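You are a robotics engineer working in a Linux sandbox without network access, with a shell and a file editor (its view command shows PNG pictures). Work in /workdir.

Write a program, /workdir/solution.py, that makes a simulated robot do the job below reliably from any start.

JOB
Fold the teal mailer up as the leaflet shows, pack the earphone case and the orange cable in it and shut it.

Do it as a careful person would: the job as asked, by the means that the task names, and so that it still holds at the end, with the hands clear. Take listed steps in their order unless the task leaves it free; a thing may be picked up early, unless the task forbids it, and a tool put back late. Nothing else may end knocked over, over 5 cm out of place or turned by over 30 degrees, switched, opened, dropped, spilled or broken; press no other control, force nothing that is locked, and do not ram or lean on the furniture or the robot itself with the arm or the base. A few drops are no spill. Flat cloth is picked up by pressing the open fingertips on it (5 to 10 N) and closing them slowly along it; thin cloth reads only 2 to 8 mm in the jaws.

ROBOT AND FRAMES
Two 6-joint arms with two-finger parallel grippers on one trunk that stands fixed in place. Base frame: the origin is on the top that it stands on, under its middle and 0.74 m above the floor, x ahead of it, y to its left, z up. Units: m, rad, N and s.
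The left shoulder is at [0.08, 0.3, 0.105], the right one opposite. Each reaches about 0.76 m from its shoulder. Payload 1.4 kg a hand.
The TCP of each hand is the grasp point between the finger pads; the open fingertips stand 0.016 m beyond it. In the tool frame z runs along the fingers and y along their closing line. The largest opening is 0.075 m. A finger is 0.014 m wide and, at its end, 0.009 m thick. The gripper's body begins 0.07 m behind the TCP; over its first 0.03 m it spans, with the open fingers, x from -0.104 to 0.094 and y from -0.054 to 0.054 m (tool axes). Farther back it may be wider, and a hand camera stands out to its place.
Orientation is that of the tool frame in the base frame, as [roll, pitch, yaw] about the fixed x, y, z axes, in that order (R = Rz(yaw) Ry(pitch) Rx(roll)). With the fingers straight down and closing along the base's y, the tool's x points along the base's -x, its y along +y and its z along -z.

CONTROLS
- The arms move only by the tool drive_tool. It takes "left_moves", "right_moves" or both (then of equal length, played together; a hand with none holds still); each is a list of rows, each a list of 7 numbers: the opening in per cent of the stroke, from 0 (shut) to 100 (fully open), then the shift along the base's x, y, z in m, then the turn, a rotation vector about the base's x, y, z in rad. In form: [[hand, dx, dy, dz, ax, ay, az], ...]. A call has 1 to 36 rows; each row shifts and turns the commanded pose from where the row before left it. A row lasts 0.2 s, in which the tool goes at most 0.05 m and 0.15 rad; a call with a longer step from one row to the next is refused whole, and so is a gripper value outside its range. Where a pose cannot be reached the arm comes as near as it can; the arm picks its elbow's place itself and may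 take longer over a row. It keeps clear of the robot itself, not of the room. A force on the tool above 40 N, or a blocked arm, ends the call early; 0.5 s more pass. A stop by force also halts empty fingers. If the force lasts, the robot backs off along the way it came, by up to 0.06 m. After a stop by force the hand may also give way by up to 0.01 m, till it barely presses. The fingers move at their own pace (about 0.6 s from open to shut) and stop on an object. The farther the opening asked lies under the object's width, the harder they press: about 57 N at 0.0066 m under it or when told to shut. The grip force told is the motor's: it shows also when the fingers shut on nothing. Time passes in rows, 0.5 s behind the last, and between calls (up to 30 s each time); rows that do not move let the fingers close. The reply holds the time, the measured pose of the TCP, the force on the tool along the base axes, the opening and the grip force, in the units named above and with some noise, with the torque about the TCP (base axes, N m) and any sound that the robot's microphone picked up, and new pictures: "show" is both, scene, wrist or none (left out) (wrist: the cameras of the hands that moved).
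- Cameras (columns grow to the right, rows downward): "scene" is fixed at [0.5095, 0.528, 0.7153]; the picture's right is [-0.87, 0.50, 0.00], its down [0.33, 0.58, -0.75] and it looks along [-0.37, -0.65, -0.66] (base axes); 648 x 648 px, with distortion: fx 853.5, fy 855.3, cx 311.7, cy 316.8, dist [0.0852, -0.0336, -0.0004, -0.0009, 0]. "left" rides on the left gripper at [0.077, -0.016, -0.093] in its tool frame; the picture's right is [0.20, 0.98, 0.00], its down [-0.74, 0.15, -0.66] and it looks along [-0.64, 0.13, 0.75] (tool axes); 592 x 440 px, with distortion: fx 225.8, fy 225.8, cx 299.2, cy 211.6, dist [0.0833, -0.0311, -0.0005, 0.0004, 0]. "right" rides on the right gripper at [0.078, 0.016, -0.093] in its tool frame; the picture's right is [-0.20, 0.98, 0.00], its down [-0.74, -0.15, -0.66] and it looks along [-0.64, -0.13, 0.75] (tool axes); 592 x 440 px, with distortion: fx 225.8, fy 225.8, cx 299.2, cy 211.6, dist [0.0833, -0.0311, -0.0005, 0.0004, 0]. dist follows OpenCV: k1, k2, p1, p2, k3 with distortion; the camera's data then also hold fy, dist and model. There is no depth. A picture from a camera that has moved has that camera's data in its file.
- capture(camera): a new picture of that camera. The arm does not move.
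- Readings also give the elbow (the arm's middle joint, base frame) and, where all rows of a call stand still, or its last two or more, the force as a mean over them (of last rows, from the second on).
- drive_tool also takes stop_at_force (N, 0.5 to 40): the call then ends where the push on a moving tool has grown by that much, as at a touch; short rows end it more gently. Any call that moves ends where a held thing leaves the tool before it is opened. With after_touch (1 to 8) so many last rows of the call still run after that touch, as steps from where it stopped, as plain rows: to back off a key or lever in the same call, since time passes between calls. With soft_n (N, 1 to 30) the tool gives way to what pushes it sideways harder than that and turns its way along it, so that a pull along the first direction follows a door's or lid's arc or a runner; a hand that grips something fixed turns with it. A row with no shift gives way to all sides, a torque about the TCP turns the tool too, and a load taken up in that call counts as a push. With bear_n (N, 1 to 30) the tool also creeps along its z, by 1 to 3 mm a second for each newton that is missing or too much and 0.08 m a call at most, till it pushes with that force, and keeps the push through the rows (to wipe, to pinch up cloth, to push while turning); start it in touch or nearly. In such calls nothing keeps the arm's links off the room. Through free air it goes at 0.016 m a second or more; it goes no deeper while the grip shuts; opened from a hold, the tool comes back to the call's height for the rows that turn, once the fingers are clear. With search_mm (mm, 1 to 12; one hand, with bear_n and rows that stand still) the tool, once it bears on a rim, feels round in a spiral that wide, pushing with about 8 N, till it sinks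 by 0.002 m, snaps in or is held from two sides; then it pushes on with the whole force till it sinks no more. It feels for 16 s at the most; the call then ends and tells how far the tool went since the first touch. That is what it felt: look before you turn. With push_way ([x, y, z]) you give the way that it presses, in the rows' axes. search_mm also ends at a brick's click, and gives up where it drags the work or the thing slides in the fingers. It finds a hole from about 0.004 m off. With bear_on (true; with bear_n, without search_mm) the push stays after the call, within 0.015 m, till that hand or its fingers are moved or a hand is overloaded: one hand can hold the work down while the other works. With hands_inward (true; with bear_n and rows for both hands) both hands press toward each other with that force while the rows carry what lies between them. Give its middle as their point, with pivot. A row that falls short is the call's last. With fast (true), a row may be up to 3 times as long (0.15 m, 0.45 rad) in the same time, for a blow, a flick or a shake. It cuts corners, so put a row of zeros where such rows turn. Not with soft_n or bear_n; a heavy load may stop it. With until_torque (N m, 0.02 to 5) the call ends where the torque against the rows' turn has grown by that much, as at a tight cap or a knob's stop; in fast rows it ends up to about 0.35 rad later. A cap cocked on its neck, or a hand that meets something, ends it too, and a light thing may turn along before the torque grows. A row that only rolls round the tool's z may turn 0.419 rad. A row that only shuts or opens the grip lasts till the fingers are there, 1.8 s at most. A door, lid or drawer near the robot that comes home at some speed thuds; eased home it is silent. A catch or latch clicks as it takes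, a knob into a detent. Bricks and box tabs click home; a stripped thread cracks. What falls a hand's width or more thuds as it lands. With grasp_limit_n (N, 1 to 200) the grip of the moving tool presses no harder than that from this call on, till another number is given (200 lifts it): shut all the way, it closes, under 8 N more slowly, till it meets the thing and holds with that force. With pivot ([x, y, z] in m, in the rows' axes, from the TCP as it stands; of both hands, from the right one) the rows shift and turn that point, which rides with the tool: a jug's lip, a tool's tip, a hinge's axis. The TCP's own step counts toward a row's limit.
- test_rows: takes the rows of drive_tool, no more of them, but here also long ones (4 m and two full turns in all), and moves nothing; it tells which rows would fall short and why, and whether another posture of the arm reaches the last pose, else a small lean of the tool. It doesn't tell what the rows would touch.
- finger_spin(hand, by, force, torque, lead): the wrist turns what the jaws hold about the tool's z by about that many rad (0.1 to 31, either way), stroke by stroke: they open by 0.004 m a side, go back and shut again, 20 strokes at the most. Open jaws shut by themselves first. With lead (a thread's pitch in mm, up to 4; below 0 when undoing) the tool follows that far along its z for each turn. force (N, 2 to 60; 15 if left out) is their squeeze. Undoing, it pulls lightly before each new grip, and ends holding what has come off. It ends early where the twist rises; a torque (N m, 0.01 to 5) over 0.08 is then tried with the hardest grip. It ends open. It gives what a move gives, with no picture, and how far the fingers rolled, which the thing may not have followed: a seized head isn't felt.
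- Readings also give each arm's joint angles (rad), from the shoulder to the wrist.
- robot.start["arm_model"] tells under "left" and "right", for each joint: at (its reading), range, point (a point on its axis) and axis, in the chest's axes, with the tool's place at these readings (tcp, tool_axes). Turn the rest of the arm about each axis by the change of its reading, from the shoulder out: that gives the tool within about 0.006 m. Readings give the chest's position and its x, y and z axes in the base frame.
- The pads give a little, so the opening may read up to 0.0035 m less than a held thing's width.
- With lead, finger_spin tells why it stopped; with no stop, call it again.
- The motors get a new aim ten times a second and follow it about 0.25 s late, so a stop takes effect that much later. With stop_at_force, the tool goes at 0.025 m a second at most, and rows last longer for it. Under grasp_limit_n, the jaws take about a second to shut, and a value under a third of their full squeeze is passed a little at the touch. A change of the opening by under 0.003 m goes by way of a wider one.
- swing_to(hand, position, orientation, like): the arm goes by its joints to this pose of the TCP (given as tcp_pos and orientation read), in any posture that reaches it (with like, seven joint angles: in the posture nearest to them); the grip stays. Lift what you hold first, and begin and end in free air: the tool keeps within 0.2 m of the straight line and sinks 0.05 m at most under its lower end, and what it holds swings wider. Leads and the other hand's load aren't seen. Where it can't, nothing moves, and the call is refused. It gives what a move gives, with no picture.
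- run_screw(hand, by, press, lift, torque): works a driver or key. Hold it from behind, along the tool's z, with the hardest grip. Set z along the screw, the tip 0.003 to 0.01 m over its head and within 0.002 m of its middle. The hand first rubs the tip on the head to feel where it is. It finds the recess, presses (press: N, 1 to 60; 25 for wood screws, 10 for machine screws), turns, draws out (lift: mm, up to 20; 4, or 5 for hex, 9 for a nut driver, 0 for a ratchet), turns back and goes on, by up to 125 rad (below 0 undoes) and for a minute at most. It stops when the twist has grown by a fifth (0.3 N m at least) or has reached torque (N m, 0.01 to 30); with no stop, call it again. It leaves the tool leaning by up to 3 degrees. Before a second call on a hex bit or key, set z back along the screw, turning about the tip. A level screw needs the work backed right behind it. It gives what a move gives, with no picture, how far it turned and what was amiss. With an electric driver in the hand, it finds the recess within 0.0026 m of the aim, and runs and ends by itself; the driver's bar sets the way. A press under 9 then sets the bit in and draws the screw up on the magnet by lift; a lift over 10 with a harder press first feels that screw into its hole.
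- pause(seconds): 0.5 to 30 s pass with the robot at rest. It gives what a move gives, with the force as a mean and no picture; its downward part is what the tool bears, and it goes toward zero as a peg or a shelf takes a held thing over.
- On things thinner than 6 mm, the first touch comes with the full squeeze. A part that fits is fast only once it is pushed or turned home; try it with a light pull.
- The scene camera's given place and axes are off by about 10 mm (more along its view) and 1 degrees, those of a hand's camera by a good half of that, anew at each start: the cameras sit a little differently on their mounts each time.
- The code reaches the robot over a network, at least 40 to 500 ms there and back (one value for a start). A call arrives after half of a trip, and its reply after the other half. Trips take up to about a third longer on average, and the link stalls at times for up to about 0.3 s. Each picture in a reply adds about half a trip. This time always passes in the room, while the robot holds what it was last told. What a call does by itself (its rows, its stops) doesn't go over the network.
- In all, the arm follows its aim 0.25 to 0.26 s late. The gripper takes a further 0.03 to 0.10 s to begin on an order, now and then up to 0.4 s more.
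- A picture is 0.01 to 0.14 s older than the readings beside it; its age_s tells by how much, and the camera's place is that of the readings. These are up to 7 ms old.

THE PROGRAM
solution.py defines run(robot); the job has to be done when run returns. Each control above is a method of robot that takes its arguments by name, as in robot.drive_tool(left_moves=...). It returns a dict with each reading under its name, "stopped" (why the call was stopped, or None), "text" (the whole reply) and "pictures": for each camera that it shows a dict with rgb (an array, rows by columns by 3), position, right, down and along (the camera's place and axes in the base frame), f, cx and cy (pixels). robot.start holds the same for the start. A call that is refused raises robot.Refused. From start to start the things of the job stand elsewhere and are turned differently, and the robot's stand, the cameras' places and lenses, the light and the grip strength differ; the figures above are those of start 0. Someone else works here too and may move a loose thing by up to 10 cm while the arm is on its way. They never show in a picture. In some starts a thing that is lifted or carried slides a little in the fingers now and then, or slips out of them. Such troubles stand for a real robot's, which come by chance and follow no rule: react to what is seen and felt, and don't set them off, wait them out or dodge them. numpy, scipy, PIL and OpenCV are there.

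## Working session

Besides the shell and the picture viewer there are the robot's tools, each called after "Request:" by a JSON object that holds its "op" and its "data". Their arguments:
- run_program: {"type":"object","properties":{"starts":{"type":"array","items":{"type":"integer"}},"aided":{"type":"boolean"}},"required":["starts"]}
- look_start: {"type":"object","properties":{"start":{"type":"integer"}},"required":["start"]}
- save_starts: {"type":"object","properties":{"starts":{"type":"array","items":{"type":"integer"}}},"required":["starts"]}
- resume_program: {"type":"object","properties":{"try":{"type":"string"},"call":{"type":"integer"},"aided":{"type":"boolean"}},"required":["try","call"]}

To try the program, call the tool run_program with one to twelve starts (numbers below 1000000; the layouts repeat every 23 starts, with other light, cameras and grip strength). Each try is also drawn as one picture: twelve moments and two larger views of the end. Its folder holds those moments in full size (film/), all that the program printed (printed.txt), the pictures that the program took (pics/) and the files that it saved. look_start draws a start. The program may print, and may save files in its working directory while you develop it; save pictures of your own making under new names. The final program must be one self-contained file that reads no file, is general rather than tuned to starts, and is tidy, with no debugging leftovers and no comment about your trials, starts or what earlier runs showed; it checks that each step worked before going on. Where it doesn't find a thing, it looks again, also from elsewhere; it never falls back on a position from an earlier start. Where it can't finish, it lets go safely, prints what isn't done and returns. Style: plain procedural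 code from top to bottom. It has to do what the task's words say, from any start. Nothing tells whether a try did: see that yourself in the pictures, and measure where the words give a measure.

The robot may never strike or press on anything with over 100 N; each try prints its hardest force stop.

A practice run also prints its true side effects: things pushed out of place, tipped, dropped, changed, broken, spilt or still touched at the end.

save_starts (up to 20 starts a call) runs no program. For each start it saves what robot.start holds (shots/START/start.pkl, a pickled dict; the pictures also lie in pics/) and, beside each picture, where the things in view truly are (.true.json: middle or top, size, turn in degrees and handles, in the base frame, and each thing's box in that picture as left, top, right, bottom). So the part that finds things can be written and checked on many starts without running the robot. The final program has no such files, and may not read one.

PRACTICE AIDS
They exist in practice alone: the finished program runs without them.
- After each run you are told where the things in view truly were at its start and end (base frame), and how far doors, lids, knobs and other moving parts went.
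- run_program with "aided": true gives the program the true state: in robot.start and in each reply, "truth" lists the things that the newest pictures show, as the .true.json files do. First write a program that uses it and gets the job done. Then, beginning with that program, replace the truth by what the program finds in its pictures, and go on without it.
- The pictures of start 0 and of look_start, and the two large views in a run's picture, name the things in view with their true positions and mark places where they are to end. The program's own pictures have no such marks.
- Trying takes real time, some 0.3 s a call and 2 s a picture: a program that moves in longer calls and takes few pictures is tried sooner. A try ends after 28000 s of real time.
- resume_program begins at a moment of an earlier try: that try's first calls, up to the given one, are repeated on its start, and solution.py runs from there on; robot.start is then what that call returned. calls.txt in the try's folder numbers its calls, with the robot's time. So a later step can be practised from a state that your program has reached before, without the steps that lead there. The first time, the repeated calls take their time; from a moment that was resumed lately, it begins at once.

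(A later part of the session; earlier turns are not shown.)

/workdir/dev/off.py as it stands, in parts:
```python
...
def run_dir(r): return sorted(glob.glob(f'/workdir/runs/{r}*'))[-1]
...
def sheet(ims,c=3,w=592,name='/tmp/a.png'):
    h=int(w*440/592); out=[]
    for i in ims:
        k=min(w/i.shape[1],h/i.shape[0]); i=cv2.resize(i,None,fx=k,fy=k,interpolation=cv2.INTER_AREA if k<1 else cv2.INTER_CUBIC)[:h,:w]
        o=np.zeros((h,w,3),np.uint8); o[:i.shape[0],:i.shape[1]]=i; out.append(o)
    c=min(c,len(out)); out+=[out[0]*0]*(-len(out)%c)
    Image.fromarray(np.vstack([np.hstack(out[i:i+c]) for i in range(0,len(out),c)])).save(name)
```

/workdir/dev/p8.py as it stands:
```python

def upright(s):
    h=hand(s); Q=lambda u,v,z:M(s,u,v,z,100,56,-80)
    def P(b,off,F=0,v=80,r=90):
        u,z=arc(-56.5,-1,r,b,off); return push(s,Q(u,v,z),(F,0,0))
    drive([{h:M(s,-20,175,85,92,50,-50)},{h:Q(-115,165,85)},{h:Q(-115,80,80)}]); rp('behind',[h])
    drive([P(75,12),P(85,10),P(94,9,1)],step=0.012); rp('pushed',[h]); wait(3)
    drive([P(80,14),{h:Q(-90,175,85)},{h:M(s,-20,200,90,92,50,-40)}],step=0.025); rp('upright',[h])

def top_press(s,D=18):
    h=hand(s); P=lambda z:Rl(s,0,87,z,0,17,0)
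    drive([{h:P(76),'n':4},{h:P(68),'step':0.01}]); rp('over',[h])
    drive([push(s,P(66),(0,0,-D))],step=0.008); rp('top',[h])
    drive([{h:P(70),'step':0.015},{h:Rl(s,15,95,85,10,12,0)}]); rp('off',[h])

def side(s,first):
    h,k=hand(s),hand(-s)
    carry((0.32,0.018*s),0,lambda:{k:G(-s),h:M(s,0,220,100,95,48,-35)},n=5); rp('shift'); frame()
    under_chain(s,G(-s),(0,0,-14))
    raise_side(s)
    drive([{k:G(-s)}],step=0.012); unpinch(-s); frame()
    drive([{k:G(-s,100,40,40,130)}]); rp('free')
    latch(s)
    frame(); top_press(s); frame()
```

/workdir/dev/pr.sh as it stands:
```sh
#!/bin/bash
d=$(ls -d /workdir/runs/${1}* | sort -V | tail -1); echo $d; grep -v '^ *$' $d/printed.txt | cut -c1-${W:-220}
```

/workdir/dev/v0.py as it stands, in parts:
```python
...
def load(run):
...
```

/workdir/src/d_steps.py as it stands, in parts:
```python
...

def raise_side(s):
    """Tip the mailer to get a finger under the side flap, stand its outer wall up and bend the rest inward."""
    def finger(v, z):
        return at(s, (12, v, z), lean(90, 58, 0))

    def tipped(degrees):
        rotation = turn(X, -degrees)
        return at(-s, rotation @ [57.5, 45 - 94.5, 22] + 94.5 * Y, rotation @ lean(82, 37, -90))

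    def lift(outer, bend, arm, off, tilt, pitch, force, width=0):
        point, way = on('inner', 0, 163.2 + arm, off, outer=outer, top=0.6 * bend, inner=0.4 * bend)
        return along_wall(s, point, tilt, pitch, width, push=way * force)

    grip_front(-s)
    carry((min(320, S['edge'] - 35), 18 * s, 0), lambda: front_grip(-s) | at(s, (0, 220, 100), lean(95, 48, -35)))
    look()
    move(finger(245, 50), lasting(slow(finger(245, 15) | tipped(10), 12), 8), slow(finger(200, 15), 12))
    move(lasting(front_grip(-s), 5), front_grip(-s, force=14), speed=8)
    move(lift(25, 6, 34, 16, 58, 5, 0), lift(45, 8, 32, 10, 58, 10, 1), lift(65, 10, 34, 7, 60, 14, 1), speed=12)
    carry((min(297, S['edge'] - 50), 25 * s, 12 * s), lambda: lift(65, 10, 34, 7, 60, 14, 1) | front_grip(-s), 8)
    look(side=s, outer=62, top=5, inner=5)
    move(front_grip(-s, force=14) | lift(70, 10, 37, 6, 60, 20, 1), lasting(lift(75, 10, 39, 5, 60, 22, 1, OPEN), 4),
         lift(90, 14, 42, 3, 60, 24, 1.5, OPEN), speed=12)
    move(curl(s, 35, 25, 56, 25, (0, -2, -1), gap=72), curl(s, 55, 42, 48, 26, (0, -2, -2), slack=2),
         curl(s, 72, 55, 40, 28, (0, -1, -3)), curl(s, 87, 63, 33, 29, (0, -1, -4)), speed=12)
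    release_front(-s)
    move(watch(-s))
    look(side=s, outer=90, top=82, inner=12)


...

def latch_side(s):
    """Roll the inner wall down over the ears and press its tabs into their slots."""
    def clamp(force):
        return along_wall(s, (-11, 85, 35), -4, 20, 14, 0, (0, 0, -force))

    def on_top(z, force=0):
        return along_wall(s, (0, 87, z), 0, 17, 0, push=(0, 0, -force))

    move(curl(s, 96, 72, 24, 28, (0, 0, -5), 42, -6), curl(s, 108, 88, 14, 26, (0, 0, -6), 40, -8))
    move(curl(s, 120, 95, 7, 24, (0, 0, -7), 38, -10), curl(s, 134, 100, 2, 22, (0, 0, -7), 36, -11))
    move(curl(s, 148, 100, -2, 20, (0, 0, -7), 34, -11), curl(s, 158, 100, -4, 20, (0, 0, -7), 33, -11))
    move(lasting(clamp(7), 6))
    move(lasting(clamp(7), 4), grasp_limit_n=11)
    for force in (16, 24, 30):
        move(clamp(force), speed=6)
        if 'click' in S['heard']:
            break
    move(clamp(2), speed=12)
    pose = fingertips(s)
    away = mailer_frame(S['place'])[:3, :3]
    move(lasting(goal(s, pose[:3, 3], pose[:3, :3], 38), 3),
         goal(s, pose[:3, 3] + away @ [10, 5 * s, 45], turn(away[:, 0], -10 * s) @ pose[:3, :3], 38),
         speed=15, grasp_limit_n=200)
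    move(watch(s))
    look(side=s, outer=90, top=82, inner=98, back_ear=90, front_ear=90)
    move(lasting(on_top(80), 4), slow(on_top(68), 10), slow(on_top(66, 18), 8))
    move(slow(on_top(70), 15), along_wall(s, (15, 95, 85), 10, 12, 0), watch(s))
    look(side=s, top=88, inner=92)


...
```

```bash
cd /workdir; for s in 16 4 9; do dev/pr.sh 075_start$s | sed -n '/== sideL/,/== centre/p' | grep -v "release_front\|grip_front" | sed 's/Wr=[0-9]*//; s/latch_side/la/; s/raise_side/rs/' | cut -c1-170 > /tmp/o$s.txt; done; cat /tmp/o16.txt; echo; cat /tmp/o4.txt | sed -n '1,/== sideR/p'
```

```text
== sideL 139
[141] carry:6 l(-2,223,99) e(0,0,-1) w0 r(56,-45,25) e(8,-2,3) w2 | 328,15,2  B=79 EBr=82 EFl=99 EFr=92 F=87
[145] LOOK rs:15 328,15,2 B=79 EBl=99 EBr=82 EFl=99 EFr=92 F=87 
[146] rs:16 l(16,204,12) e(-2,4,-3) w0 r(59,-51,31) e(-1,-1,1) w2 | 325,14,3 tilt10 B=79 EBl=98 EBr=82 EFl=99 EFr=92 F=85 Or=10
[147] rs:17 r(57,-48,23) e(-1,-3,1) w2 | 327,14,3  B=79 Cl=6 EBl=98 EBr=82 EFl=99 EFr=92 F=85 Il=5 Ol=12
[148] rs:18 l(3,142,92) e(-1,2,-4) w0 | 327,14,3  B=79 Cl=7 EBl=98 EBr=82 EFl=99 EFr=92 F=85 Il=6 Ol=60
[149] carry:6 l(3,143,94) e(1,0,-2) w0 r(56,-47,25) e(2,-4,3) w2 | 300,22,14  B=79 Cl=6 EBl=98 EBr=82 EFl=99 EFr=92 F=86 Il=5 Ol=62
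[153] LOOK rs:20 300,22,14 B=79 Cl=6 EBl=98 EBr=82 EFl=99 EFr=92 F=86 Il=5 Ol=62 
[154] rs:21 l(2,107,81) e(-1,0,1) w75 r(57,-49,23) e(-1,-5,1) w2 | 299,20,15  B=79 Cl=6 EBl=98 EBr=82 EFl=99 EFr=92 F=85 Il=5 Ol=91
[155] rs:23 l(2,74,52) e(3,2,-4) w59 | 299,20,15  B=79 Cl=70 EBl=99 EBr=82 EFl=104 EFr=92 F=85 Il=21 Ol=91
[157] rs:26 r(21,-165,121) e(2,-1,-4) w75 | 299,20,15  B=80 Cl=72 EBl=99 EFl=102 EFr=92 F=85 Il=19 Ol=91 
[161] LOOK rs:27 299,20,15 B=80 Cl=72 EBl=100 EBr=82 EFl=102 EFr=92 F=85 Il=19 Ol=91 
[162] la:8 l(1,74,47) e(8,1,-1) w48 | 298,18,15  B=80 Cl=71 EBl=99 EFl=102 EFr=92 F=85 Il=39 Ol=91 
[163] la:9 l(-2,79,31) e(7,-3,-8) w36 | 301,16,17  B=80 Cl=66 EBl=95 EBr=82 EFl=96 EFr=92 F=81 Il=78 Ol=91 
[164] la:10 l(-2,85,29) e(9,-7,-5) w24 | 304,14,17  B=80 Cl=64 EBl=94 EBr=82 EFl=94 EFr=92 F=82 Il=95 Ol=91 
[165] la:11 l(0,92,29) e(13,-15,-6) w8 | 305,6,15  B=81 Cl=63 EBl=90 EBr=82 EFl=90 EFr=92 F=82 Il=117 Ol=90 
[166] la:12 l(0,93,29) e(13,-14,-6) w8 | 305,6,15  B=81 Cl=62 EBl=90 EBr=82 EFl=90 EFr=92 F=82 Il=117 Ol=90 
[167] la:14 l(2,91,28) e(15,-16,-8) w8 | 305,6,15  B=82 Cl=63 EBl=90 EBr=82 EFl=90 EFr=92 F=82 Il=117 Ol=90 
[168] la:14 l(2,91,26) e(15,-16,-9) w9 | 305,6,15  B=82 Cl=63 EBl=90 EBr=82 EFl=90 EFr=92 F=82 Il=117 Ol=90 
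[169] la:14 l(3,91,24) e(16,-16,-11) w9 | 305,6,15  B=82 Cl=64 EBl=90 EBr=82 EFl=90 EFr=92 F=82 Il=116 Ol=90 
[170] la:17 l(0,92,30) e(8,-11,-6) w9 | 299,9,15 tilt2 B=82 Cl=63 EBl=90 EBr=82 EFl=90 EFr=92 F=82 Il=116 Ol=90 
[171] la:20 l(-4,99,70) e(-2,2,-5) w38 | 297,9,7  B=82 Cl=41 EBl=87 EFl=87 EFr=92 F=81 Il=70 Ol=58 
[172] la:23 l(-2,178,126) e(-2,1,1) w75 | 297,9,7  B=81 Cl=41 EBl=87 EBr=82 EFl=87 EFr=92 F=81 Il=69 Ol=52 
[176] LOOK la:24 297,9,7 B=81 Cl=41 EBl=87 EBr=82 EFl=87 EFr=92 F=81 Il=69 Ol=52 
[177] la:25 l(1,85,66) e(1,-2,0) w0 | 297,9,7  B=82 Cl=42 EBl=91 EFl=91 EFr=92 F=82 Il=76 Ol=52 
[178] la:26 l(20,165,124) e(0,0,-1) w74 | 297,9,7  B=82 Cl=41 EBl=94 EBr=82 EFl=94 EFr=92 F=81 Il=69 Ol=52 
[182] LOOK la:27 297,9,7 B=82 Cl=41 EBl=94 EBr=82 EFl=94 EFr=92 F=81 Il=69 Ol=52 
== sideR 182
[184] carry:6 l(57,41,25) e(-2,1,3) w2 r(8,-225,99) e(0,0,-1) w0 | 318,-12,-1  B=81 Cl=41 EBl=94 EFl=80 EFr=92 F=85 Il=71 Ol=37 
[188] LOOK rs:15 318,-12,-1 B=81 Cl=41 EBl=94 EBr=82 EFl=80 EFr=92 F=85 Il=71 Ol=37 
[189] rs:16 l(58,47,33) e(-1,-2,3) w2 r(23,-205,14) e(1,-2,-1) w0 | 315,-9,-3 tilt10 B=81 Cl=41 EBl=94 EBr=82 EFl=80 EFr=92 F=85 Il=70 Ol=37
[190] rs:17 l(58,44,23) e(-1,2,1) w2 | 316,-8,-2  B=81 Cl=41 Cr=5 EBl=94 EBr=82 EFl=80 EFr=92 F=86 Il=70 Ir=5 Ol=37 Or=10
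[191] rs:18 r(5,-145,92) e(0,-2,-3) w0 | 316,-8,-2  B=81 Cl=41 Cr=7 EBl=94 EBr=82 EFl=80 EFr=92 F=86 Il=70 Ir=6 Ol=36 Or=59 
[192] carry:6 l(57,41,26) e(2,2,4) w2 r(2,-147,94) e(0,-1,-2) w0 | 300,-18,-13  B=81 Cl=41 Cr=5 EBl=94 EBr=82 EFl=80 EFr=92 F=86 Il=69 Ir=5 Ol=37 Or=60 
[196] LOOK rs:20 300,-18,-13 B=81 Cl=41 Cr=5 EBl=94 EBr=82 EFl=80 EFr=92 F=86 Il=69 Ir=5 Ol=37 Or=60 
[197] rs:21 l(58,46,23) e(-1,1,1) w2 r(2,-108,82) e(-1,-1,1) w75 | 299,-16,-14  B=81 Cl=41 Cr=7 EBl=94 EBr=89 EFl=80 EFr=92 F=86 Il=69 Ir=6 Ol=36 Or=89 
[198] rs:23 r(2,-73,51) e(3,-1,-5) w59 | 298,-16,-14  B=82 Cl=41 Cr=70 EBl=94 EBr=92 EFl=80 EFr=93 F=85 Il=69 Ir=22 Ol=37 Or=90 
[200] rs:26 l(22,164,123) e(0,0,-2) w75 | 298,-16,-13  B=82 Cl=40 Cr=72 EBr=93 EFr=93 F=85 Il=68 Ir=19 Or=90 
[204] LOOK rs:27 298,-16,-13 B=82 Cl=40 Cr=73 EBl=94 EBr=93 EFl=80 EFr=93 F=85 Il=68 Ir=19 Ol=37 Or=90 
[205] la:8 r(1,-75,46) e(9,-2,-2) w48 | 298,-14,-13  B=82 Cl=40 Cr=82 EBr=92 EFl=80 EFr=93 F=86 Il=68 Ir=30 Or=89 
   STOP stopped in row 4 (right hand): the held thing left the tool; the commanded pose is now the measured one
[207] la:9 r(-2,-79,31) e(11,2,-8) w35 | 304,-14,-15  B=84 Cl=40 Cr=88 EBr=89 EFr=89 F=84 Il=68 Ir=55 Ol=42 Or=88 
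   STOP stopped in row 4 (right hand): the held thing left the tool; the commanded pose is now the measured one
[209] la:10 r(-1,-84,28) e(12,7,-6) w24 | 305,-12,-15  B=84 Cl=40 Cr=88 EBr=93 EFl=83 EFr=94 F=84 Il=68 Ir=71 Ol=42 Or=91 
[210] la:11 r(0,-92,30) e(14,16,-6) w8 | 305,-1,-13  B=84 Cl=40 Cr=66 EBr=90 EFl=83 EFr=90 F=83 Il=68 Ir=114 Ol=42 Or=90 
[211] la:12 r(0,-92,29) e(14,16,-6) w9 | 305,-1,-13  B=84 Cl=40 Cr=66 EBr=90 EFl=83 EFr=90 F=83 Il=68 Ir=113 Ol=42 Or=90 
[212] la:14 r(1,-90,28) e(16,17,-8) w9 | 305,-2,-13  B=84 Cl=40 Cr=74 EBr=90 EFl=83 EFr=90 F=83 Il=68 Ir=107 Ol=42 Or=90 
[213] la:14 r(1,-89,26) e(16,18,-10) w9 | 305,-2,-13  B=84 Cl=40 Cr=79 EBr=90 EFl=83 EFr=90 F=83 Il=68 Ir=101 Ol=42 Or=90 
   HEARD click, click
[214] la:14 r(2,-89,25) e(17,18,-11) w9 | 305,-2,-13  B=84 Cl=40 Cr=80 EBr=90 EFl=83 EFr=90 F=83 Il=68 Ir=100 Ol=42 Or=90 
[215] la:17 r(-1,-92,28) e(12,15,-7) w9 | 303,-2,-13 tilt1 B=84 Cl=40 Cr=80 EBr=90 EFl=83 EFr=90 F=83 Il=68 Ir=100 Ol=42 Or=90 
[216] la:20 r(6,-107,66) e(0,-4,-7) w38 | 304,4,-11  B=84 Cl=40 Cr=79 EBl=94 EBr=90 EFl=83 EFr=90 F=83 Il=68 Ir=100 Ol=42 Or=90 
[217] la:23 r(14,-187,122) e(2,-1,-3) w75 | 304,4,-11  B=84 Cl=40 Cr=79 EBl=94 EBr=90 EFl=83 EFr=90 F=83 Il=68 Ir=100 Ol=42 Or=90 
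[221] LOOK la:24 304,4,-11 B=84 Cl=40 Cr=79 EBl=94 EBr=90 EFl=83 EFr=90 F=83 Il=68 Ir=100 Ol=42 Or=90 
[222] la:25 r(3,-89,64) e(3,-2,-2) w0 | 304,4,-11  B=84 Cl=40 Cr=81 EBr=90 EFl=83 EFr=90 F=83 Il=68 Ir=99 Or=90 
[223] la:26 r(22,-166,123) e(2,-1,-2) w75 | 304,4,-11  B=84 Cl=40 Cr=81 EBl=94 EBr=90 EFl=83 EFr=90 F=83 Il=68 Ir=98 Ol=42 Or=90 
[227] LOOK la:27 304,4,-11 B=84 Cl=40 Cr=81 EBl=94 EBr=90 EFl=83 EFr=90 F=83 Il=68 Ir=98 Ol=42 Or=90 
== centre 227

== sideL 138
[140] carry:6 l(8,218,101) e(3,-2,1) w0 r(59,-46,22) e(2,0,0) w3 | 320,17,1  B=79 EBr=99 EFl=96 EFr=94 F=86
[144] LOOK rs:15 320,17,1 B=79 EBl=95 EBr=99 EFl=96 EFr=94 F=86 
[145] rs:16 l(19,202,14) e(-1,1,-1) w0 r(61,-50,29) e(1,0,-1) w3 | 316,16,2 tilt9 B=79 EBl=94 EBr=99 EFl=96 EFr=94 F=86 Or=9 
[146] rs:17 r(60,-48,19) e(0,-1,-3) w3 | 317,17,2  B=79 Cl=6 EBl=94 EBr=99 EFl=96 EFr=94 F=86 Il=6 Ol=11 
[147] rs:18 l(7,140,93) e(1,1,-3) w0 | 317,17,2  B=79 Cl=6 EBl=94 EBr=99 EFl=96 EFr=94 F=86 Il=6 Ol=62 
[148] carry:6 l(4,138,95) e(2,-1,-1) w0 r(60,-46,23) e(1,0,1) w3 | 296,25,12 tilt1 B=79 Cl=6 EBl=94 EBr=99 EFl=96 EFr=94 F=85 Il=5 Ol=64 
[152] LOOK rs:20 296,25,12 B=79 Cl=5 EBl=94 EBr=99 EFl=96 EFr=94 F=85 Il=5 Ol=64 
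[153] rs:21 l(2,106,82) e(0,0,1) w74 r(58,-48,20) e(2,-3,-2) w3 | 296,24,13  B=79 Cl=7 EBl=94 EBr=99 EFl=96 EFr=94 F=86 Il=6 Ol=89
[154] rs:23 l(1,72,52) e(4,1,-3) w59 | 296,24,13  B=79 Cl=66 EBl=97 EBr=99 EFl=102 EFr=94 F=86 Il=24 Ol=91
[156] rs:26 r(17,-163,122) e(0,2,-3) w75 | 296,24,13  B=79 Cl=68 EBl=98 EBr=99 EFl=100 EFr=94 F=86 Il=21 Ol=91 
[160] LOOK rs:27 296,24,13 B=79 Cl=69 EBl=98 EBr=99 EFl=100 EFr=94 F=86 Il=21 Ol=91 
[161] la:8 l(-1,72,43) e(7,-1,-5) w48 | 296,23,13  B=80 Cl=70 EBl=98 EFl=97 EFr=94 F=85 Il=45 Ol=91 
[162] la:9 l(-1,78,30) e(10,-3,-9) w38 | 297,20,13  B=80 Cl=66 EBl=91 EBr=99 EFl=92 EFr=94 F=82 Il=78 Ol=89 
[163] la:10 l(-2,84,28) e(11,-9,-6) w24 | 303,18,15  B=80 Cl=64 EBl=93 EBr=99 EFl=94 EFr=94 F=84 Il=95 Ol=91 
[164] la:11 l(0,91,28) e(15,-16,-7) w8 | 303,10,13  B=81 Cl=63 EBl=90 EBr=99 EFl=90 EFr=94 F=83 Il=117 Ol=90 
[165] la:12 l(0,92,28) e(15,-16,-7) w9 | 303,10,13  B=82 Cl=63 EBl=90 EBr=99 EFl=90 EFr=94 F=83 Il=117 Ol=90 
[166] la:14 l(2,90,27) e(17,-18,-8) w9 | 303,10,13  B=82 Cl=63 EBl=90 EBr=99 EFl=90 EFr=94 F=83 Il=117 Ol=90 
[167] la:14 l(2,90,26) e(17,-17,-9) w9 | 303,10,13  B=82 Cl=65 EBl=90 EBr=99 EFl=90 EFr=94 F=83 Il=115 Ol=90 
[168] la:14 l(3,90,24) e(19,-18,-11) w9 | 303,10,13  B=82 Cl=67 EBl=90 EBr=99 EFl=90 EFr=94 F=83 Il=113 Ol=90 
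[169] la:17 l(-1,92,30) e(8,-11,-5) w9 | 296,13,13 tilt2 B=82 Cl=67 EBl=90 EBr=99 EFl=90 EFr=94 F=83 Il=113 Ol=90 
[170] la:20 l(0,94,72) e(1,0,-4) w38 | 303,17,11 tilt3 B=82 Cl=41 EBl=86 EBr=99 EFl=87 EFr=94 F=82 Il=72 Ol=71 
[171] la:23 l(10,181,125) e(0,-1,0) w75 | 303,9,11  B=82 Cl=40 EBl=86 EBr=99 EFl=87 EFr=94 F=82 Il=68 Ol=52 
[175] LOOK la:24 303,9,11 B=82 Cl=40 EBl=86 EBr=99 EFl=87 EFr=94 F=82 Il=68 Ol=52 
[176] la:25 l(4,83,65) e(4,-4,-1) w0 | 303,9,11  B=82 Cl=40 EBl=92 EBr=99 EFl=92 EFr=94 F=82 Il=78 Ol=53 
[177] la:26 l(21,163,125) e(1,-2,0) w75 | 303,9,11  B=82 Cl=40 EBl=95 EBr=99 EFl=95 EFr=94 F=82 Il=68 Ol=52 
[181] LOOK la:27 303,9,11 B=82 Cl=40 EBl=95 EBr=99 EFl=95 EFr=94 F=82 Il=68 Ol=52 
== sideR 181
```

```bash
cd /workdir; for s in 16 4 9; do dev/pr.sh 075_start$s | sed -n '/== setback/,/== sideL/p' | grep  "LOOK\|nudge\|fold_.*ear:\(8\|9\|10\|11\)" | sed 's/Wr=[0-9]*//; s/latch_side/la/; s/raise_side/rs/' | cut -c1-150; echo; done; cat /tmp/o9.txt | grep "la:\|HEARD\|rs:2[37]\|==" | cut -c1-150
```

```text
[96] LOOK set_back:20 356,22,2 B=88 EBl=-14 EBr=-14 EFl=-17 EFr=-17 F=85 
[102] fold_back_ear:9 r(-11,-167,47) e(1,-3,-3) w0 | 353,25,0  B=83 EBl=-14 EBr=82 EFl=-17 EFr=-18 F=85 
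[103] fold_front_ear:8 r(104,-130,26) e(1,-3,4) w0 | 353,25,0  B=83 EBl=-14 EBr=82 EFl=-17 EFr=-17 F=85
[104] fold_front_ear:9 r(40,-64,28) e(6,-3,4) w0 | 354,26,1  B=83 EBl=-14 EBr=82 EFl=-17 EFr=167 F=85 
[106] fold_front_ear:11 r(19,-134,36) e(0,0,-4) w0 | 354,27,1  B=83 EBl=-14 EBr=82 EFl=-17 EFr=97 F=85 
[113] LOOK fold_ears:7 354,26,1 B=83 EBl=-14 EBr=82 EFl=-17 EFr=97 F=85 
[119] fold_back_ear:9 l(-17,162,49) e(-2,-2,-1) w0 | 355,23,3  B=71 EBl=99 EBr=82 EFl=-18 EFr=93 F=86
[120] fold_front_ear:8 l(96,132,26) e(0,3,4) w0 | 355,23,2  B=71 EBl=99 EBr=82 EFl=-18 EFr=93 F=86
[121] fold_front_ear:9 l(40,61,27) e(7,1,3) w0 | 353,23,2  B=71 EBl=99 EBr=82 EFl=171 EFr=93 F=85
[123] fold_front_ear:11 l(17,133,36) e(0,1,-4) w0 | 354,23,2  B=71 EBl=99 EBr=82 EFl=99 EFr=93 F=85
[130] LOOK fold_ears:7 354,23,2 B=71 EBl=99 EBr=82 EFl=99 EFr=93 F=85 
== nudge 130
[131] nudge_back:8 l(-116,133,84) e(1,0,4) w0 | 371,-17,8  B=72 EBl=98 EBr=82 EFr=93 F=85 
[132] nudge_back:9 l(-90,133,92) e(4,0,0) w0 | 388,-30,1  B=79 EBl=98 EBr=82 EFr=93 F=85 
[134] nudge_back:11 l(-37,253,100) e(-1,0,0) w0 | 388,-30,1  B=79 EBr=82 EFr=93 F=85 
[135] nudge_back:12 l(-17,220,123) e(-1,1,-2) w75 | 388,-30,1  B=79 EBr=82 EFr=93 F=85 
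[139] LOOK nudge_back:13 388,-30,1 B=79 EBl=99 EBr=82 EFl=99 EFr=93 F=85 

[95] LOOK set_back:20 349,27,0 B=88 EBl=-13 EBr=-13 EFl=-19 EFr=-18 F=85 
[101] fold_back_ear:9 r(-15,-164,46) e(-2,0,-4) w0 | 347,31,-2  B=74 EBl=-13 EBr=99 EFl=-19 EFr=-18 F=86 
[102] fold_front_ear:8 r(102,-126,24) e(1,2,2) w0 | 347,31,-2  B=74 EBl=-13 EBr=99 EFl=-19 EFr=-18 F=86
[103] fold_front_ear:9 r(43,-61,27) e(7,-1,3) w0 | 345,31,-1  B=74 EBl=-13 EBr=99 EFl=-19 EFr=172 F=85 
[105] fold_front_ear:11 r(20,-133,36) e(-1,0,-4) w0 | 345,31,-1  B=74 EBl=-13 EBr=99 EFl=-19 EFr=100 F=85 
[112] LOOK fold_ears:7 345,31,-1 B=74 EBl=-13 EBr=99 EFl=-19 EFr=100 F=85 
[118] fold_back_ear:9 l(-13,162,52) e(2,-1,2) w0 | 343,28,0  B=70 EBl=95 EBr=99 EFl=-19 EFr=98 F=86
[119] fold_front_ear:8 l(100,128,28) e(1,-2,6) w0 | 343,28,0  B=70 EBl=95 EBr=99 EFl=-19 EFr=98 F=86
[120] fold_front_ear:9 l(41,61,29) e(7,0,5) w0 | 343,27,0  B=71 EBl=95 EBr=99 EFl=164 EFr=98 F=86
[122] fold_front_ear:11 l(19,133,37) e(0,0,-3) w0 | 344,27,0  B=71 EBl=95 EBr=99 EFl=96 EFr=98 F=86
[129] LOOK fold_ears:7 343,27,0 B=71 EBl=95 EBr=99 EFl=96 EFr=98 F=86 
== nudge 129
[130] nudge_back:8 l(-114,130,86) e(2,-3,6) w0 | 357,-13,6  B=72 EBl=94 EBr=99 EFr=98 F=86 
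[131] nudge_back:9 l(-87,131,92) e(4,0,1) w0 | 372,-25,-1  B=79 EBl=94 EBr=99 EFr=98 F=86 
[133] nudge_back:11 l(-33,250,103) e(1,-1,3) w0 | 372,-25,-1  B=79 EBr=99 EFr=98 F=86 
[134] nudge_back:12 l(-13,216,124) e(0,-1,-1) w75 | 372,-25,-1  B=79 EBr=99 EFr=98 F=86 
[138] LOOK nudge_back:13 372,-25,-1 B=79 EBl=95 EBr=99 EFl=96 EFr=98 F=86 

[94] LOOK set_back:20 332,29,1 B=88 EBl=-12 EBr=-12 EFl=-15 EFr=-15 F=85 
[100] fold_back_ear:9 r(-17,-162,46) e(-1,3,-4) w0 | 331,33,0  B=82 EBl=-12 EBr=81 EFl=-15 EFr=-15 F=85 
[101] fold_front_ear:8 r(98,-128,22) e(0,2,0) w0 | 331,33,0  B=82 EBl=-12 EBr=81 EFl=-15 EFr=-15 F=85
[102] fold_front_ear:9 r(43,-60,27) e(9,0,3) w0 | 330,32,0  B=82 EBl=-12 EBr=81 EFl=-15 EFr=172 F=85 
[104] fold_front_ear:11 r(20,-132,35) e(0,1,-5) w0 | 330,32,0  B=82 EBl=-12 EBr=81 EFl=-15 EFr=100 F=85 
[111] LOOK fold_ears:7 330,32,0 B=82 EBl=-12 EBr=81 EFl=-15 EFr=100 F=85 
[117] fold_back_ear:9 l(-12,164,51) e(1,2,1) w0 | 328,30,2  B=73 EBl=90 EBr=80 EFl=-14 EFr=98 F=85
[118] fold_front_ear:8 l(104,129,25) e(3,2,3) w0 | 328,30,2  B=73 EBl=90 EBr=80 EFl=-14 EFr=98 F=85
[119] fold_front_ear:9 l(43,66,28) e(7,4,4) w0 | 327,27,1  B=74 EBl=90 EBr=80 EFl=164 EFr=98 F=84
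[121] fold_front_ear:11 l(19,138,37) e(-1,3,-3) w0 | 327,27,1  B=74 EBl=90 EBr=80 EFl=96 EFr=98 F=84
[128] LOOK fold_ears:7 328,28,1 B=74 EBl=90 EBr=80 EFl=96 EFr=98 F=84 
== nudge 128
[129] nudge_back:8 l(-114,108,82) e(2,2,2) w0 | 334,8,4  B=74 EBl=90 EBr=80 EFr=98 F=84 L=2 
[130] nudge_back:9 l(-81,96,93) e(3,2,1) w0 | 345,9,-3  B=86 EBl=90 EBr=80 EFl=96 EFr=98 F=84 L=2 
[132] nudge_back:11 l(-34,219,100) e(-1,2,0) w0 | 345,9,-3  B=85 EBl=90 EBr=80 EFr=98 F=84 L=2 
[133] nudge_back:12 l(-11,186,124) e(0,2,-1) w75 | 345,9,-3  B=85 EBl=90 EBr=80 EFl=96 EFr=98 F=84 
[137] LOOK nudge_back:13 345,9,-3 B=85 EBl=90 EBr=80 EFl=96 EFr=98 F=84 

== sideL 137
[153] rs:23 l(4,74,51) e(4,2,-4) w59 | 299,19,14  B=83 Cl=78 EBl=95 EBr=80 EFl=96 EFr=98 F=84 Il=12 L=2 Ol=91
[159] LOOK rs:27 299,19,14 B=83 Cl=80 EBl=93 EBr=80 EFl=96 EFr=98 F=85 Il=10 L=2 Ol=91 
[160] la:8 l(1,76,46) e(10,2,-2) w48 | 301,16,15  B=84 Cl=90 EBl=92 EBr=80 EFl=96 EFr=98 F=85 Il=20 Ol=90 
[162] la:9 l(-3,81,31) e(9,-3,-8) w35 | 304,13,17  B=85 Cl=93 EBl=89 EBr=80 EFl=91 EFr=98 F=85 Il=49 Ol=89 
[163] la:10 l(-2,85,28) e(10,-7,-6) w24 | 304,12,16  B=85 Cl=94 EBl=91 EBr=80 EFl=92 EFr=98 F=85 Il=64 Ol=90 
[164] la:11 l(-2,93,29) e(14,-15,-6) w8 | 307,3,14  B=85 Cl=67 EBl=90 EBr=80 EFl=90 EFr=98 F=84 Il=113 Ol=90 
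[165] la:12 l(-2,93,29) e(14,-15,-6) w8 | 307,3,14  B=85 Cl=67 EBl=90 EBr=80 EFl=90 EFr=98 F=84 Il=113 Ol=90 
[166] la:14 l(0,92,28) e(14,-16,-8) w8 | 307,4,15  B=85 Cl=68 EBl=90 EBr=80 EFl=90 EFr=98 F=84 Il=112 Ol=90 
[167] la:14 l(2,92,27) e(16,-16,-9) w8 | 307,4,15  B=85 Cl=68 EBl=90 EBr=80 EFl=90 EFr=98 F=84 Il=112 Ol=90 
[168] la:14 l(1,92,25) e(16,-16,-11) w9 | 307,4,15  B=85 Cl=77 EBl=90 EBr=80 EFl=90 EFr=98 F=84 Il=103 Ol=90 
[169] la:17 l(-2,92,30) e(9,-12,-5) w9 | 302,7,15 tilt1 B=85 Cl=78 EBl=90 EBr=80 EFl=90 EFr=98 F=84 Il=102 Ol=90 
[170] la:20 l(8,101,70) e(2,2,-6) w38 | 303,5,14  B=85 Cl=78 EBl=90 EBr=80 EFl=90 EFr=98 F=84 Il=102 Ol=90 
[171] la:23 l(20,179,123) e(2,1,-2) w75 | 303,5,14  B=85 Cl=78 EBl=90 EBr=80 EFl=90 EFr=98 F=84 Il=102 Ol=90 
[175] LOOK la:24 303,5,14 B=85 Cl=78 EBl=90 EBr=80 EFl=90 EFr=98 F=84 Il=102 L=2 Ol=90 
   HEARD click, click
[176] la:25 l(5,89,62) e(5,2,-4) w0 | 303,5,14  B=85 Cl=89 EBl=90 EBr=80 EFl=90 EFr=98 F=84 Il=92 Ol=90 
[177] la:26 l(22,165,121) e(2,0,-4) w75 | 303,5,14  B=85 Cl=88 EBl=89 EBr=80 EFl=89 EFr=98 F=84 Il=92 Ol=90 
[181] LOOK la:27 303,5,14 B=85 Cl=88 EBl=89 EBr=80 EFl=89 EFr=98 F=84 Il=92 L=2 Ol=90 
== sideR 181
[197] rs:23 r(0,-74,49) e(2,-2,-6) w59 | 300,-19,-13 tilt2 B=84 Cl=88 Cr=82 EBr=90 EFl=90 F=88 Il=92 Ir=12 Ol=90 Or=90 
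[203] LOOK rs:27 302,-19,-13 B=84 Cl=88 Cr=82 EBl=89 EBr=90 EFl=90 EFr=98 F=88 Il=92 Ir=9 Ol=90 Or=90 
[204] la:8 r(-1,-73,46) e(7,-2,-2) w48 | 302,-20,-13  B=84 Cl=88 Cr=90 EBr=90 EFr=98 F=88 Ir=18 Ol=90 Or=90 
[206] la:9 r(-4,-78,31) e(9,2,-8) w36 | 306,-17,-14  B=84 Cl=87 Cr=93 EBr=89 EFr=89 F=85 Ir=49 Ol=90 Or=88 
[207] la:10 r(-5,-85,28) e(11,7,-6) w24 | 309,-14,-14  B=85 Cl=87 Cr=92 EBr=93 EFr=90 F=85 Il=92 Ir=67 Ol=90 Or=90 
[208] la:11 r(-3,-92,29) e(13,14,-6) w8 | 310,-7,-13  B=85 Cl=87 Cr=70 EBr=90 EFr=90 F=84 Il=92 Ir=110 Ol=90 Or=90 
[209] la:12 r(-3,-92,29) e(13,14,-6) w8 | 310,-7,-13  B=85 Cl=87 Cr=70 EBr=90 EFr=90 F=84 Il=92 Ir=110 Ol=90 Or=90 
[210] la:14 r(-1,-91,28) e(15,14,-8) w8 | 310,-7,-13  B=85 Cl=87 Cr=70 EBr=90 EFr=90 F=84 Il=92 Ir=110 Ol=90 Or=90 
[211] la:14 r(0,-91,26) e(16,14,-9) w8 | 310,-7,-13  B=85 Cl=87 Cr=70 EBr=90 EFr=90 F=84 Il=92 Ir=110 Ol=90 Or=90 
[212] la:14 r(0,-92,25) e(16,14,-10) w8 | 310,-7,-13  B=85 Cl=87 Cr=70 EBr=90 EFr=90 F=84 Il=92 Ir=110 Ol=90 Or=90 
[213] la:17 r(-3,-91,32) e(10,11,-3) w8 | 306,-9,-13 tilt1 B=85 Cl=87 Cr=70 EBr=90 EFr=90 F=84 Il=92 Ir=110 Ol=90 Or=90 
[214] la:20 r(7,-99,73) e(1,-2,-4) w38 | 307,-9,-13  B=85 Cl=87 Cr=70 EBr=90 EFl=89 EFr=90 F=84 Ir=109 Ol=90 Or=90 
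[215] la:23 r(24,-173,123) e(2,1,-2) w75 | 305,-11,-14  B=85 Cl=87 Cr=70 EBl=89 EBr=90 EFl=89 EFr=90 F=84 Il=92 Ir=109 Ol=90 Or=90 
[219] LOOK la:24 305,-11,-14 B=85 Cl=87 Cr=70 EBl=89 EBr=90 EFl=89 EFr=90 F=84 Il=92 Ir=109 Ol=90 Or=90 
[220] la:25 r(7,-88,63) e(7,-1,-3) w0 | 305,-11,-14  B=85 Cl=87 Cr=70 EBr=90 EFr=90 F=84 Ir=109 Ol=90 Or=90 
[221] la:26 r(21,-166,123) e(1,-1,-2) w75 | 305,-11,-14  B=85 Cl=87 Cr=70 EBl=89 EBr=90 EFl=89 EFr=90 F=84 Il=92 Ir=109 Ol=90 Or=90 
[225] LOOK la:27 305,-11,-14 B=85 Cl=87 Cr=70 EBl=89 EBr=90 EFl=89 EFr=90 F=84 Il=92 Ir=109 Ol=90 Or=90 
== centre 225
```

```bash
cd /workdir; W=170 dev/pr.sh 062 | tail -48; grep -n "^def " dev/p7.py dev/p8.py | tail -30
```

```text
/workdir/runs/062_start16
[58] behind l(-115,79,82) e(0,-1,2) w0   [345, 22, 2] 91.0 0 B=78 EBl=83 EBr=100 EFl=102 EFr=94 F=89
[59] pushed l(-60,80,91) e(-7,-1,-3) w0   [345, 22, 3] 92.0 1 B=92 EBl=83 EBr=100 EFl=102 EFr=94 F=90 Wl=2
[61] upright l(-20,197,89) e(0,-3,-1) w0   [344, 22, 2] 92.0 0 B=89 EBl=83 EBr=100 EFl=102 EFr=94 F=89 Wl=2
[62] shift l(3,218,100) e(3,-2,0) w0 r(61,-44,23) e(3,1,1) w2   [322, 16, 2] 94.0 0 B=88 EBr=100 EFl=102 EFr=94 F=89 Wl=2 Wr=14
[63] rolled l(12,244,16) e(0,-1,1) w0 r(55,-50,30) e(-3,0,0) w2   [316, 11, 17] 98.0 9 B=86 EBr=100 EFl=102 EFr=94 F=89 Or=9 Wr=14
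[64] under l(11,199,14) e(0,-1,-1) w0 r(55,-50,30) e(-3,0,-1) w2   [316, 11, 17] 98.0 9 B=86 EBr=100 EFl=102 EFr=94 F=89 Or=9 Wr=14
[65] down l(11,199,14) e(-1,-1,-1) w0 r(56,-47,21) e(20,27,43) w2   [319, 12, 2] 98.0 0 B=86 Cl=6 EBl=83 EBr=100 EFl=102 EFr=94 F=89 Il=5 Ol=12 Wr=14
[66] raise l(1,138,94) e(1,1,-4) w0 r(56,-47,21) e(20,27,43) w2   [319, 12, 2] 98.0 0 B=85 Cl=7 EBl=85 EBr=100 EFl=102 EFr=94 F=89 Il=6 Ol=60
[67] turned l(0,137,95) e(0,-1,-3) w0 r(58,-45,24) e(0,0,2) w2   [298, 23, 2] 105.0 0 B=85 Cl=5 EBl=85 EBr=100 EFl=102 EFr=94 F=89 Il=5 Ol=63
[68] raise l(-1,105,80) e(-2,1,-2) w75 r(58,-47,22) e(20,22,44) w2   [300, 22, 2] 107.0 0 B=84 Cl=8 EBl=90 EBr=100 EFl=102 EFr=94 F=89 Il=7 Ol=90
[69] V l(-3,71,50) e(-5,-1,7) w58 r(58,-47,22) e(20,22,43) w2   [300, 22, 2] 107.0 0 B=84 Cl=89 EBl=92 EBr=100 EFl=102 EFr=94 F=89 Il=11 Ol=91
[72] free l(-2,72,50) e(-5,-1,7) w59 r(40,-129,99) e(0,1,-1) w30   [300, 22, 2] 107.0 0 B=84 Cl=90 EBl=92 EBr=100 EFl=102 EFr=94 F=89 Il=11 Ol=90 Wr=13
[73] upright l(-2,71,41) e(-4,-4,10) w49   [301, 18, 2] 107.0 0 B=85 Cl=93 EBl=90 EBr=100 EFl=98 EFr=94 F=89 Il=30 Ol=90 Wr=13
[74] roll l(-1,73,31) e(-2,-5,10) w35   [307, 13, 2] 108.0 0 B=85 Cl=95 EBl=90 EBr=100 EFl=92 EFr=94 F=87 Il=52 Ol=90 Wr=13
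[75] deep l(1,76,30) e(0,-6,13) w25   [309, 12, 2] 109.0 0 B=86 Cl=97 EBl=90 EBr=100 EFl=93 EFr=94 F=87 Il=62 Ol=90 Wr=13
[76] shut l(1,76,31) e(0,-13,13) w8   [307, 3, 2] 106.0 0 B=84 Cl=70 EBl=90 EBr=100 EFl=90 EFr=93 F=85 Il=110 Ol=90 Wr=13
[77] light l(1,76,31) e(0,-13,12) w9   [307, 3, 2] 106.0 0 B=84 Cl=70 EBl=90 EBr=100 EFl=90 EFr=93 F=85 Il=110 Ol=90 Wr=13
[78] down l(3,74,30) e(-14,-12,32) w9   [307, 3, 2] 106.0 0 B=84 Cl=71 EBl=90 EBr=100 EFl=90 EFr=93 F=85 Il=109 Ol=90 Wr=13
[79] down l(4,74,27) e(-27,-10,47) w9   [307, 3, 2] 106.0 0 B=84 Cl=81 EBl=90 EBr=100 EFl=90 EFr=93 F=85 Il=99 Ol=90 Wr=13
      > heard: click, click
[81] out l(9,83,73) e(0,0,-4) w37   [304, -4, 2] 105.0 0 B=85 Cl=81 EBl=90 EBr=100 EFl=90 EFr=93 F=85 Il=98 Ol=90 Wr=13
[82] over l(0,87,71) e(0,0,3) w0   [304, -4, 2] 105.0 0 B=84 Cl=81 EBl=90 EBr=100 EFl=90 EFr=93 F=85 Il=98 Ol=90 Wr=13
[83] top l(2,85,66) e(-25,-2,43) w0   [304, -4, 2] 105.0 0 B=84 Cl=91 EBl=90 EBr=100 EFl=90 EFr=93 F=85 Il=89 Ol=90 Wr=13
[84] off l(14,92,86) e(-1,-3,1) w0   [304, -4, 2] 105.0 0 B=85 Cl=90 EBl=89 EBr=100 EFl=90 EFr=93 F=85 Il=89 Ol=90 Wr=13
[86] pinch l(57,42,23) e(0,-3,1) w2   [303, -2, 2] 103.0 0 B=84 Cl=90 EBl=90 EFl=90 EFr=93 F=89 Il=89 Ol=90 Wr=13
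[87] shift l(58,41,26) e(1,-3,4) w2 r(0,-219,98) e(0,1,-1) w0   [321, -18, 2] 89.0 1 B=84 Cl=90 EBl=90 EFl=90 EFr=93 F=89 Il=89 Ol=90 Wr=13
[88] rolled l(57,47,33) e(-1,-3,3) w2 r(12,-245,14) e(0,0,-1) w0   [319, -14, 15] 87.0 8 B=84 Cl=90 EBl=90 EFl=90 EFr=93 F=89 Il=89 Ol=90
[89] under l(57,47,33) e(-1,-3,2) w2 r(11,-200,13) e(-1,0,-2) w0   [319, -14, 15] 87.0 8 B=84 Cl=90 EBl=90 EFl=90 EFr=93 F=89 Il=89 Ol=90
[90] down l(59,43,22) e(24,-33,45) w2 r(11,-200,13) e(-1,0,-2) w0   [324, -17, 2] 87.0 0 B=84 Cl=90 Cr=6 EBl=90 EBr=100 EFl=90 EFr=93 F=89 Il=89 Ir=5 Ol=90 Or=10
[91] raise l(59,43,22) e(24,-33,45) w2 r(0,-141,92) e(0,-4,-6) w0   [324, -17, 2] 87.0 0 B=84 Cl=90 Cr=7 EBl=90 EBr=100 EFl=90 EFr=93 F=89 Il=89 Ir=6 Ol=90 Or=60 Wr=13
[92] turned l(60,41,27) e(2,-4,5) w2 r(1,-138,93) e(1,-1,-5) w0   [302, -25, 3] 76.0 1 B=84 Cl=90 Cr=6 EBl=90 EBr=100 EFl=90 EFr=93 F=89 Il=89 Ir=5 Ol=90 Or=64 Wr=13
[93] raise l(58,44,23) e(20,-26,45) w2 r(-1,-105,79) e(-2,-2,-2) w75   [304, -25, 2] 75.0 1 B=85 Cl=90 Cr=5 EBl=90 EBr=100 EFl=90 EFr=93 F=89 Il=89 Ir=5 Ol=90 Or=90 Wr=13
[94] V l(58,44,23) e(20,-26,45) w2 r(-2,-73,49) e(-4,-2,7) w59   [304, -24, 2] 75.0 0 B=85 Cl=90 Cr=79 EBl=89 EBr=100 EFl=90 EFr=94 F=88 Il=89 Ir=11 Ol=90 Or=90 Wr=13
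[97] free l(44,129,96) e(4,-1,-4) w30 r(-3,-74,50) e(-4,-1,7) w59   [305, -24, 2] 75.0 0 B=84 Cl=90 Cr=80 EBr=100 EFl=90 EFr=94 F=88 Il=89 Ir=10 Ol=90 Or=90 Wr=13
[98] upright r(-2,-72,42) e(-4,3,11) w48   [305, -20, 2] 75.0 0 B=84 Cl=90 Cr=84 EBr=98 EFl=90 EFr=94 F=88 Il=89 Ir=31 Ol=90 Or=90 Wr=13
[99] roll r(-3,-73,31) e(-4,4,10) w35   [309, -17, 2] 74.0 0 B=85 Cl=90 Cr=93 EBr=91 EFl=90 EFr=93 F=88 Il=89 Ir=50 Ol=90 Or=89 Wr=13
[100] deep r(-2,-76,29) e(-3,6,13) w24   [312, -15, 2] 73.0 0 B=85 Cl=90 Cr=94 EBr=93 EFl=90 EFr=94 F=88 Il=90 Ir=65 Ol=90 Or=90 Wr=13
[101] shut r(0,-80,30) e(-2,9,12) w8   [310, -9, 5] 76.0 2 B=85 Cl=90 Cr=70 EBr=90 EFl=90 EFr=90 F=88 Il=90 Ir=110 Ol=90 Or=90 Wr=13
[102] light r(0,-80,30) e(-2,9,12) w9   [310, -9, 5] 76.0 2 B=85 Cl=90 Cr=70 EBr=90 EFl=90 EFr=90 F=88 Il=90 Ir=110 Ol=90 Or=90 Wr=13
[103] down r(2,-80,29) e(-16,6,32) w9   [310, -9, 5] 76.0 2 B=85 Cl=90 Cr=71 EBr=90 EFl=90 EFr=90 F=88 Il=90 Ir=109 Ol=90 Or=90 Wr=13
[104] down r(2,-79,27) e(-29,4,48) w9   [310, -9, 5] 76.0 2 B=85 Cl=90 Cr=80 EBr=90 EFl=90 EFr=90 F=88 Il=90 Ir=100 Ol=90 Or=90 Wr=13
      > heard: click, click
[106] out r(1,-91,74) e(-2,0,-4) w37   [302, -4, 2] 78.0 0 B=85 Cl=90 Cr=80 EBl=90 EBr=90 EFl=90 EFr=90 F=88 Il=90 Ir=99 Ol=90 Or=90 Wr=13
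[107] over r(-2,-86,69) e(-2,1,1) w0   [302, -4, 2] 78.0 0 B=85 Cl=90 Cr=80 EBr=90 EFl=90 EFr=90 F=88 Il=90 Ir=99 Ol=90 Or=90 Wr=13
[108] top r(1,-85,64) e(-27,1,41) w0   [302, -4, 2] 78.0 0 B=85 Cl=90 Cr=87 EBr=90 EFl=90 EFr=90 F=88 Il=90 Ir=93 Ol=90 Or=90 Wr=13
[109] off r(14,-96,85) e(-1,-1,0) w0   [302, -4, 2] 78.0 0 B=85 Cl=90 Cr=86 EBl=90 EBr=90 EFl=90 EFr=90 F=88 Il=90 Ir=93 Ol=90 Or=90 Wr=13
dev/p7.py:2:def front_wall():
dev/p7.py:15:def back_press():
dev/p7.py:27:def pinch_front(s):
dev/p7.py:31:def unpinch(s):
dev/p7.py:35:def front_ear(s):
dev/p7.py:45:def back_ear(s,B=88):
dev/p7.py:55:def guide_lid(s):
dev/p7.py:59:def unguide(s):
dev/p7.py:63:def carry(c,a,poses,n=8,**kw):
dev/p7.py:70:def raise_side(s):
dev/p7.py:80:def guide_lid(s):
dev/p7.py:84:def latch(s):
dev/p7.py:99:def raise_side(s):
dev/p7.py:109:def E(s,z,w,u=0,v=76,tilt=57):
dev/p7.py:112:def press_ears(s,D=8):
dev/p7.py:117:def latch(s):
dev/p7.py:133:def E(s,u,z,v=80):
dev/p7.py:136:def press_ears(s,D=7):
dev/p7.py:141:def latch(s):
dev/p7.py:157:def top_press(s,D=18):
dev/p7.py:163:def latch(s):
dev/p7.py:179:def back_ear(s,B=86):
dev/p7.py:188:def front_ear(s):
dev/p7.py:198:def raise_side(s):
dev/p7.py:208:def side(s,first):
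dev/p8.py:2:def upright(s):
dev/p8.py:10:def top_press(s,D=18):
dev/p8.py:16:def side(s,first):
```

```bash
cd /workdir; ls runs/075_start9/pics | head -30; ls runs/075_start9/pics | wc -l; cat > /tmp/t.py <<'EOF'
exec(open('/workdir/dev/off.py').read())
L=pickle.load(open(run_dir('075_start9')+'/looks.pkl','rb'))
for i,l in enumerate(L): print(i,l['n'],l['tag'],[s for s,_ in l['raw']],end=' | ')
ims=[cv2.imdecode(p['rgb'],-1) for i in (9,) for s,p in L[i]['raw']]
ims=[(255*(i/255)**0.6).astype(np.uint8) for i in ims]
sheet(ims,2,1000)
EOF
python3 /tmp/t.py
```

```text
000_left.json
000_left.png
000_right.json
000_right.png
000_scene.json
000_scene.png
003_left.json
003_left.png
004_right.json
004_right.png
005_scene.json
005_scene.png
008_left.json
008_left.png
010_right.json
010_right.png
013_left.json
013_left.png
014_right.json
014_right.png
018_left.json
018_left.png
019_right.json
019_right.png
025_left.json
025_left.png
041_left.json
041_left.png
042_right.json
042_right.png
154
0 5 find_blank:4 [1, -1, 0] | 1 9 calibrate:4 [1, -1] | 2 13 calibrate:4 [1, -1] | 3 17 calibrate:4 [1, -1] | 4 22 pick_up:14 [1] | 5 35 bring_to_edge:4 [1, -1, 0] | 6 39 calibrate:4 [1, -1] | 7 43 calibrate:4 [1, -1] | 8 47 calibrate:4 [1, -1] | 9 51 calibrate:4 [1, -1] | 10 55 calibrate:4 [1, -1] | 11 71 raise_back:32 [1, -1, 0] | 12 82 raise_front:19 [1, -1, 0] | 13 94 set_back:20 [1, -1, 0] | 14 111 fold_ears:7 [1, -1, 0] | 15 128 fold_ears:7 [1, -1, 0] | 16 137 nudge_back:13 [1, -1, 0] | 17 143 raise_side:15 [1, -1, 0] | 18 151 raise_side:20 [1, -1, 0] | 19 159 raise_side:27 [1, -1, 0] | 20 175 latch_side:24 [1, -1, 0] | 21 181 latch_side:27 [1, -1, 0] | 22 187 raise_side:15 [1, -1, 0] | 23 195 raise_side:20 [1, -1, 0] | 24 203 raise_side:27 [1, -1, 0] | 25 219 latch_side:24 [1, -1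, 0] | 26 225 latch_side:27 [1, -1, 0] | 27 233 centre:5 [1, -1, 0] | 
```

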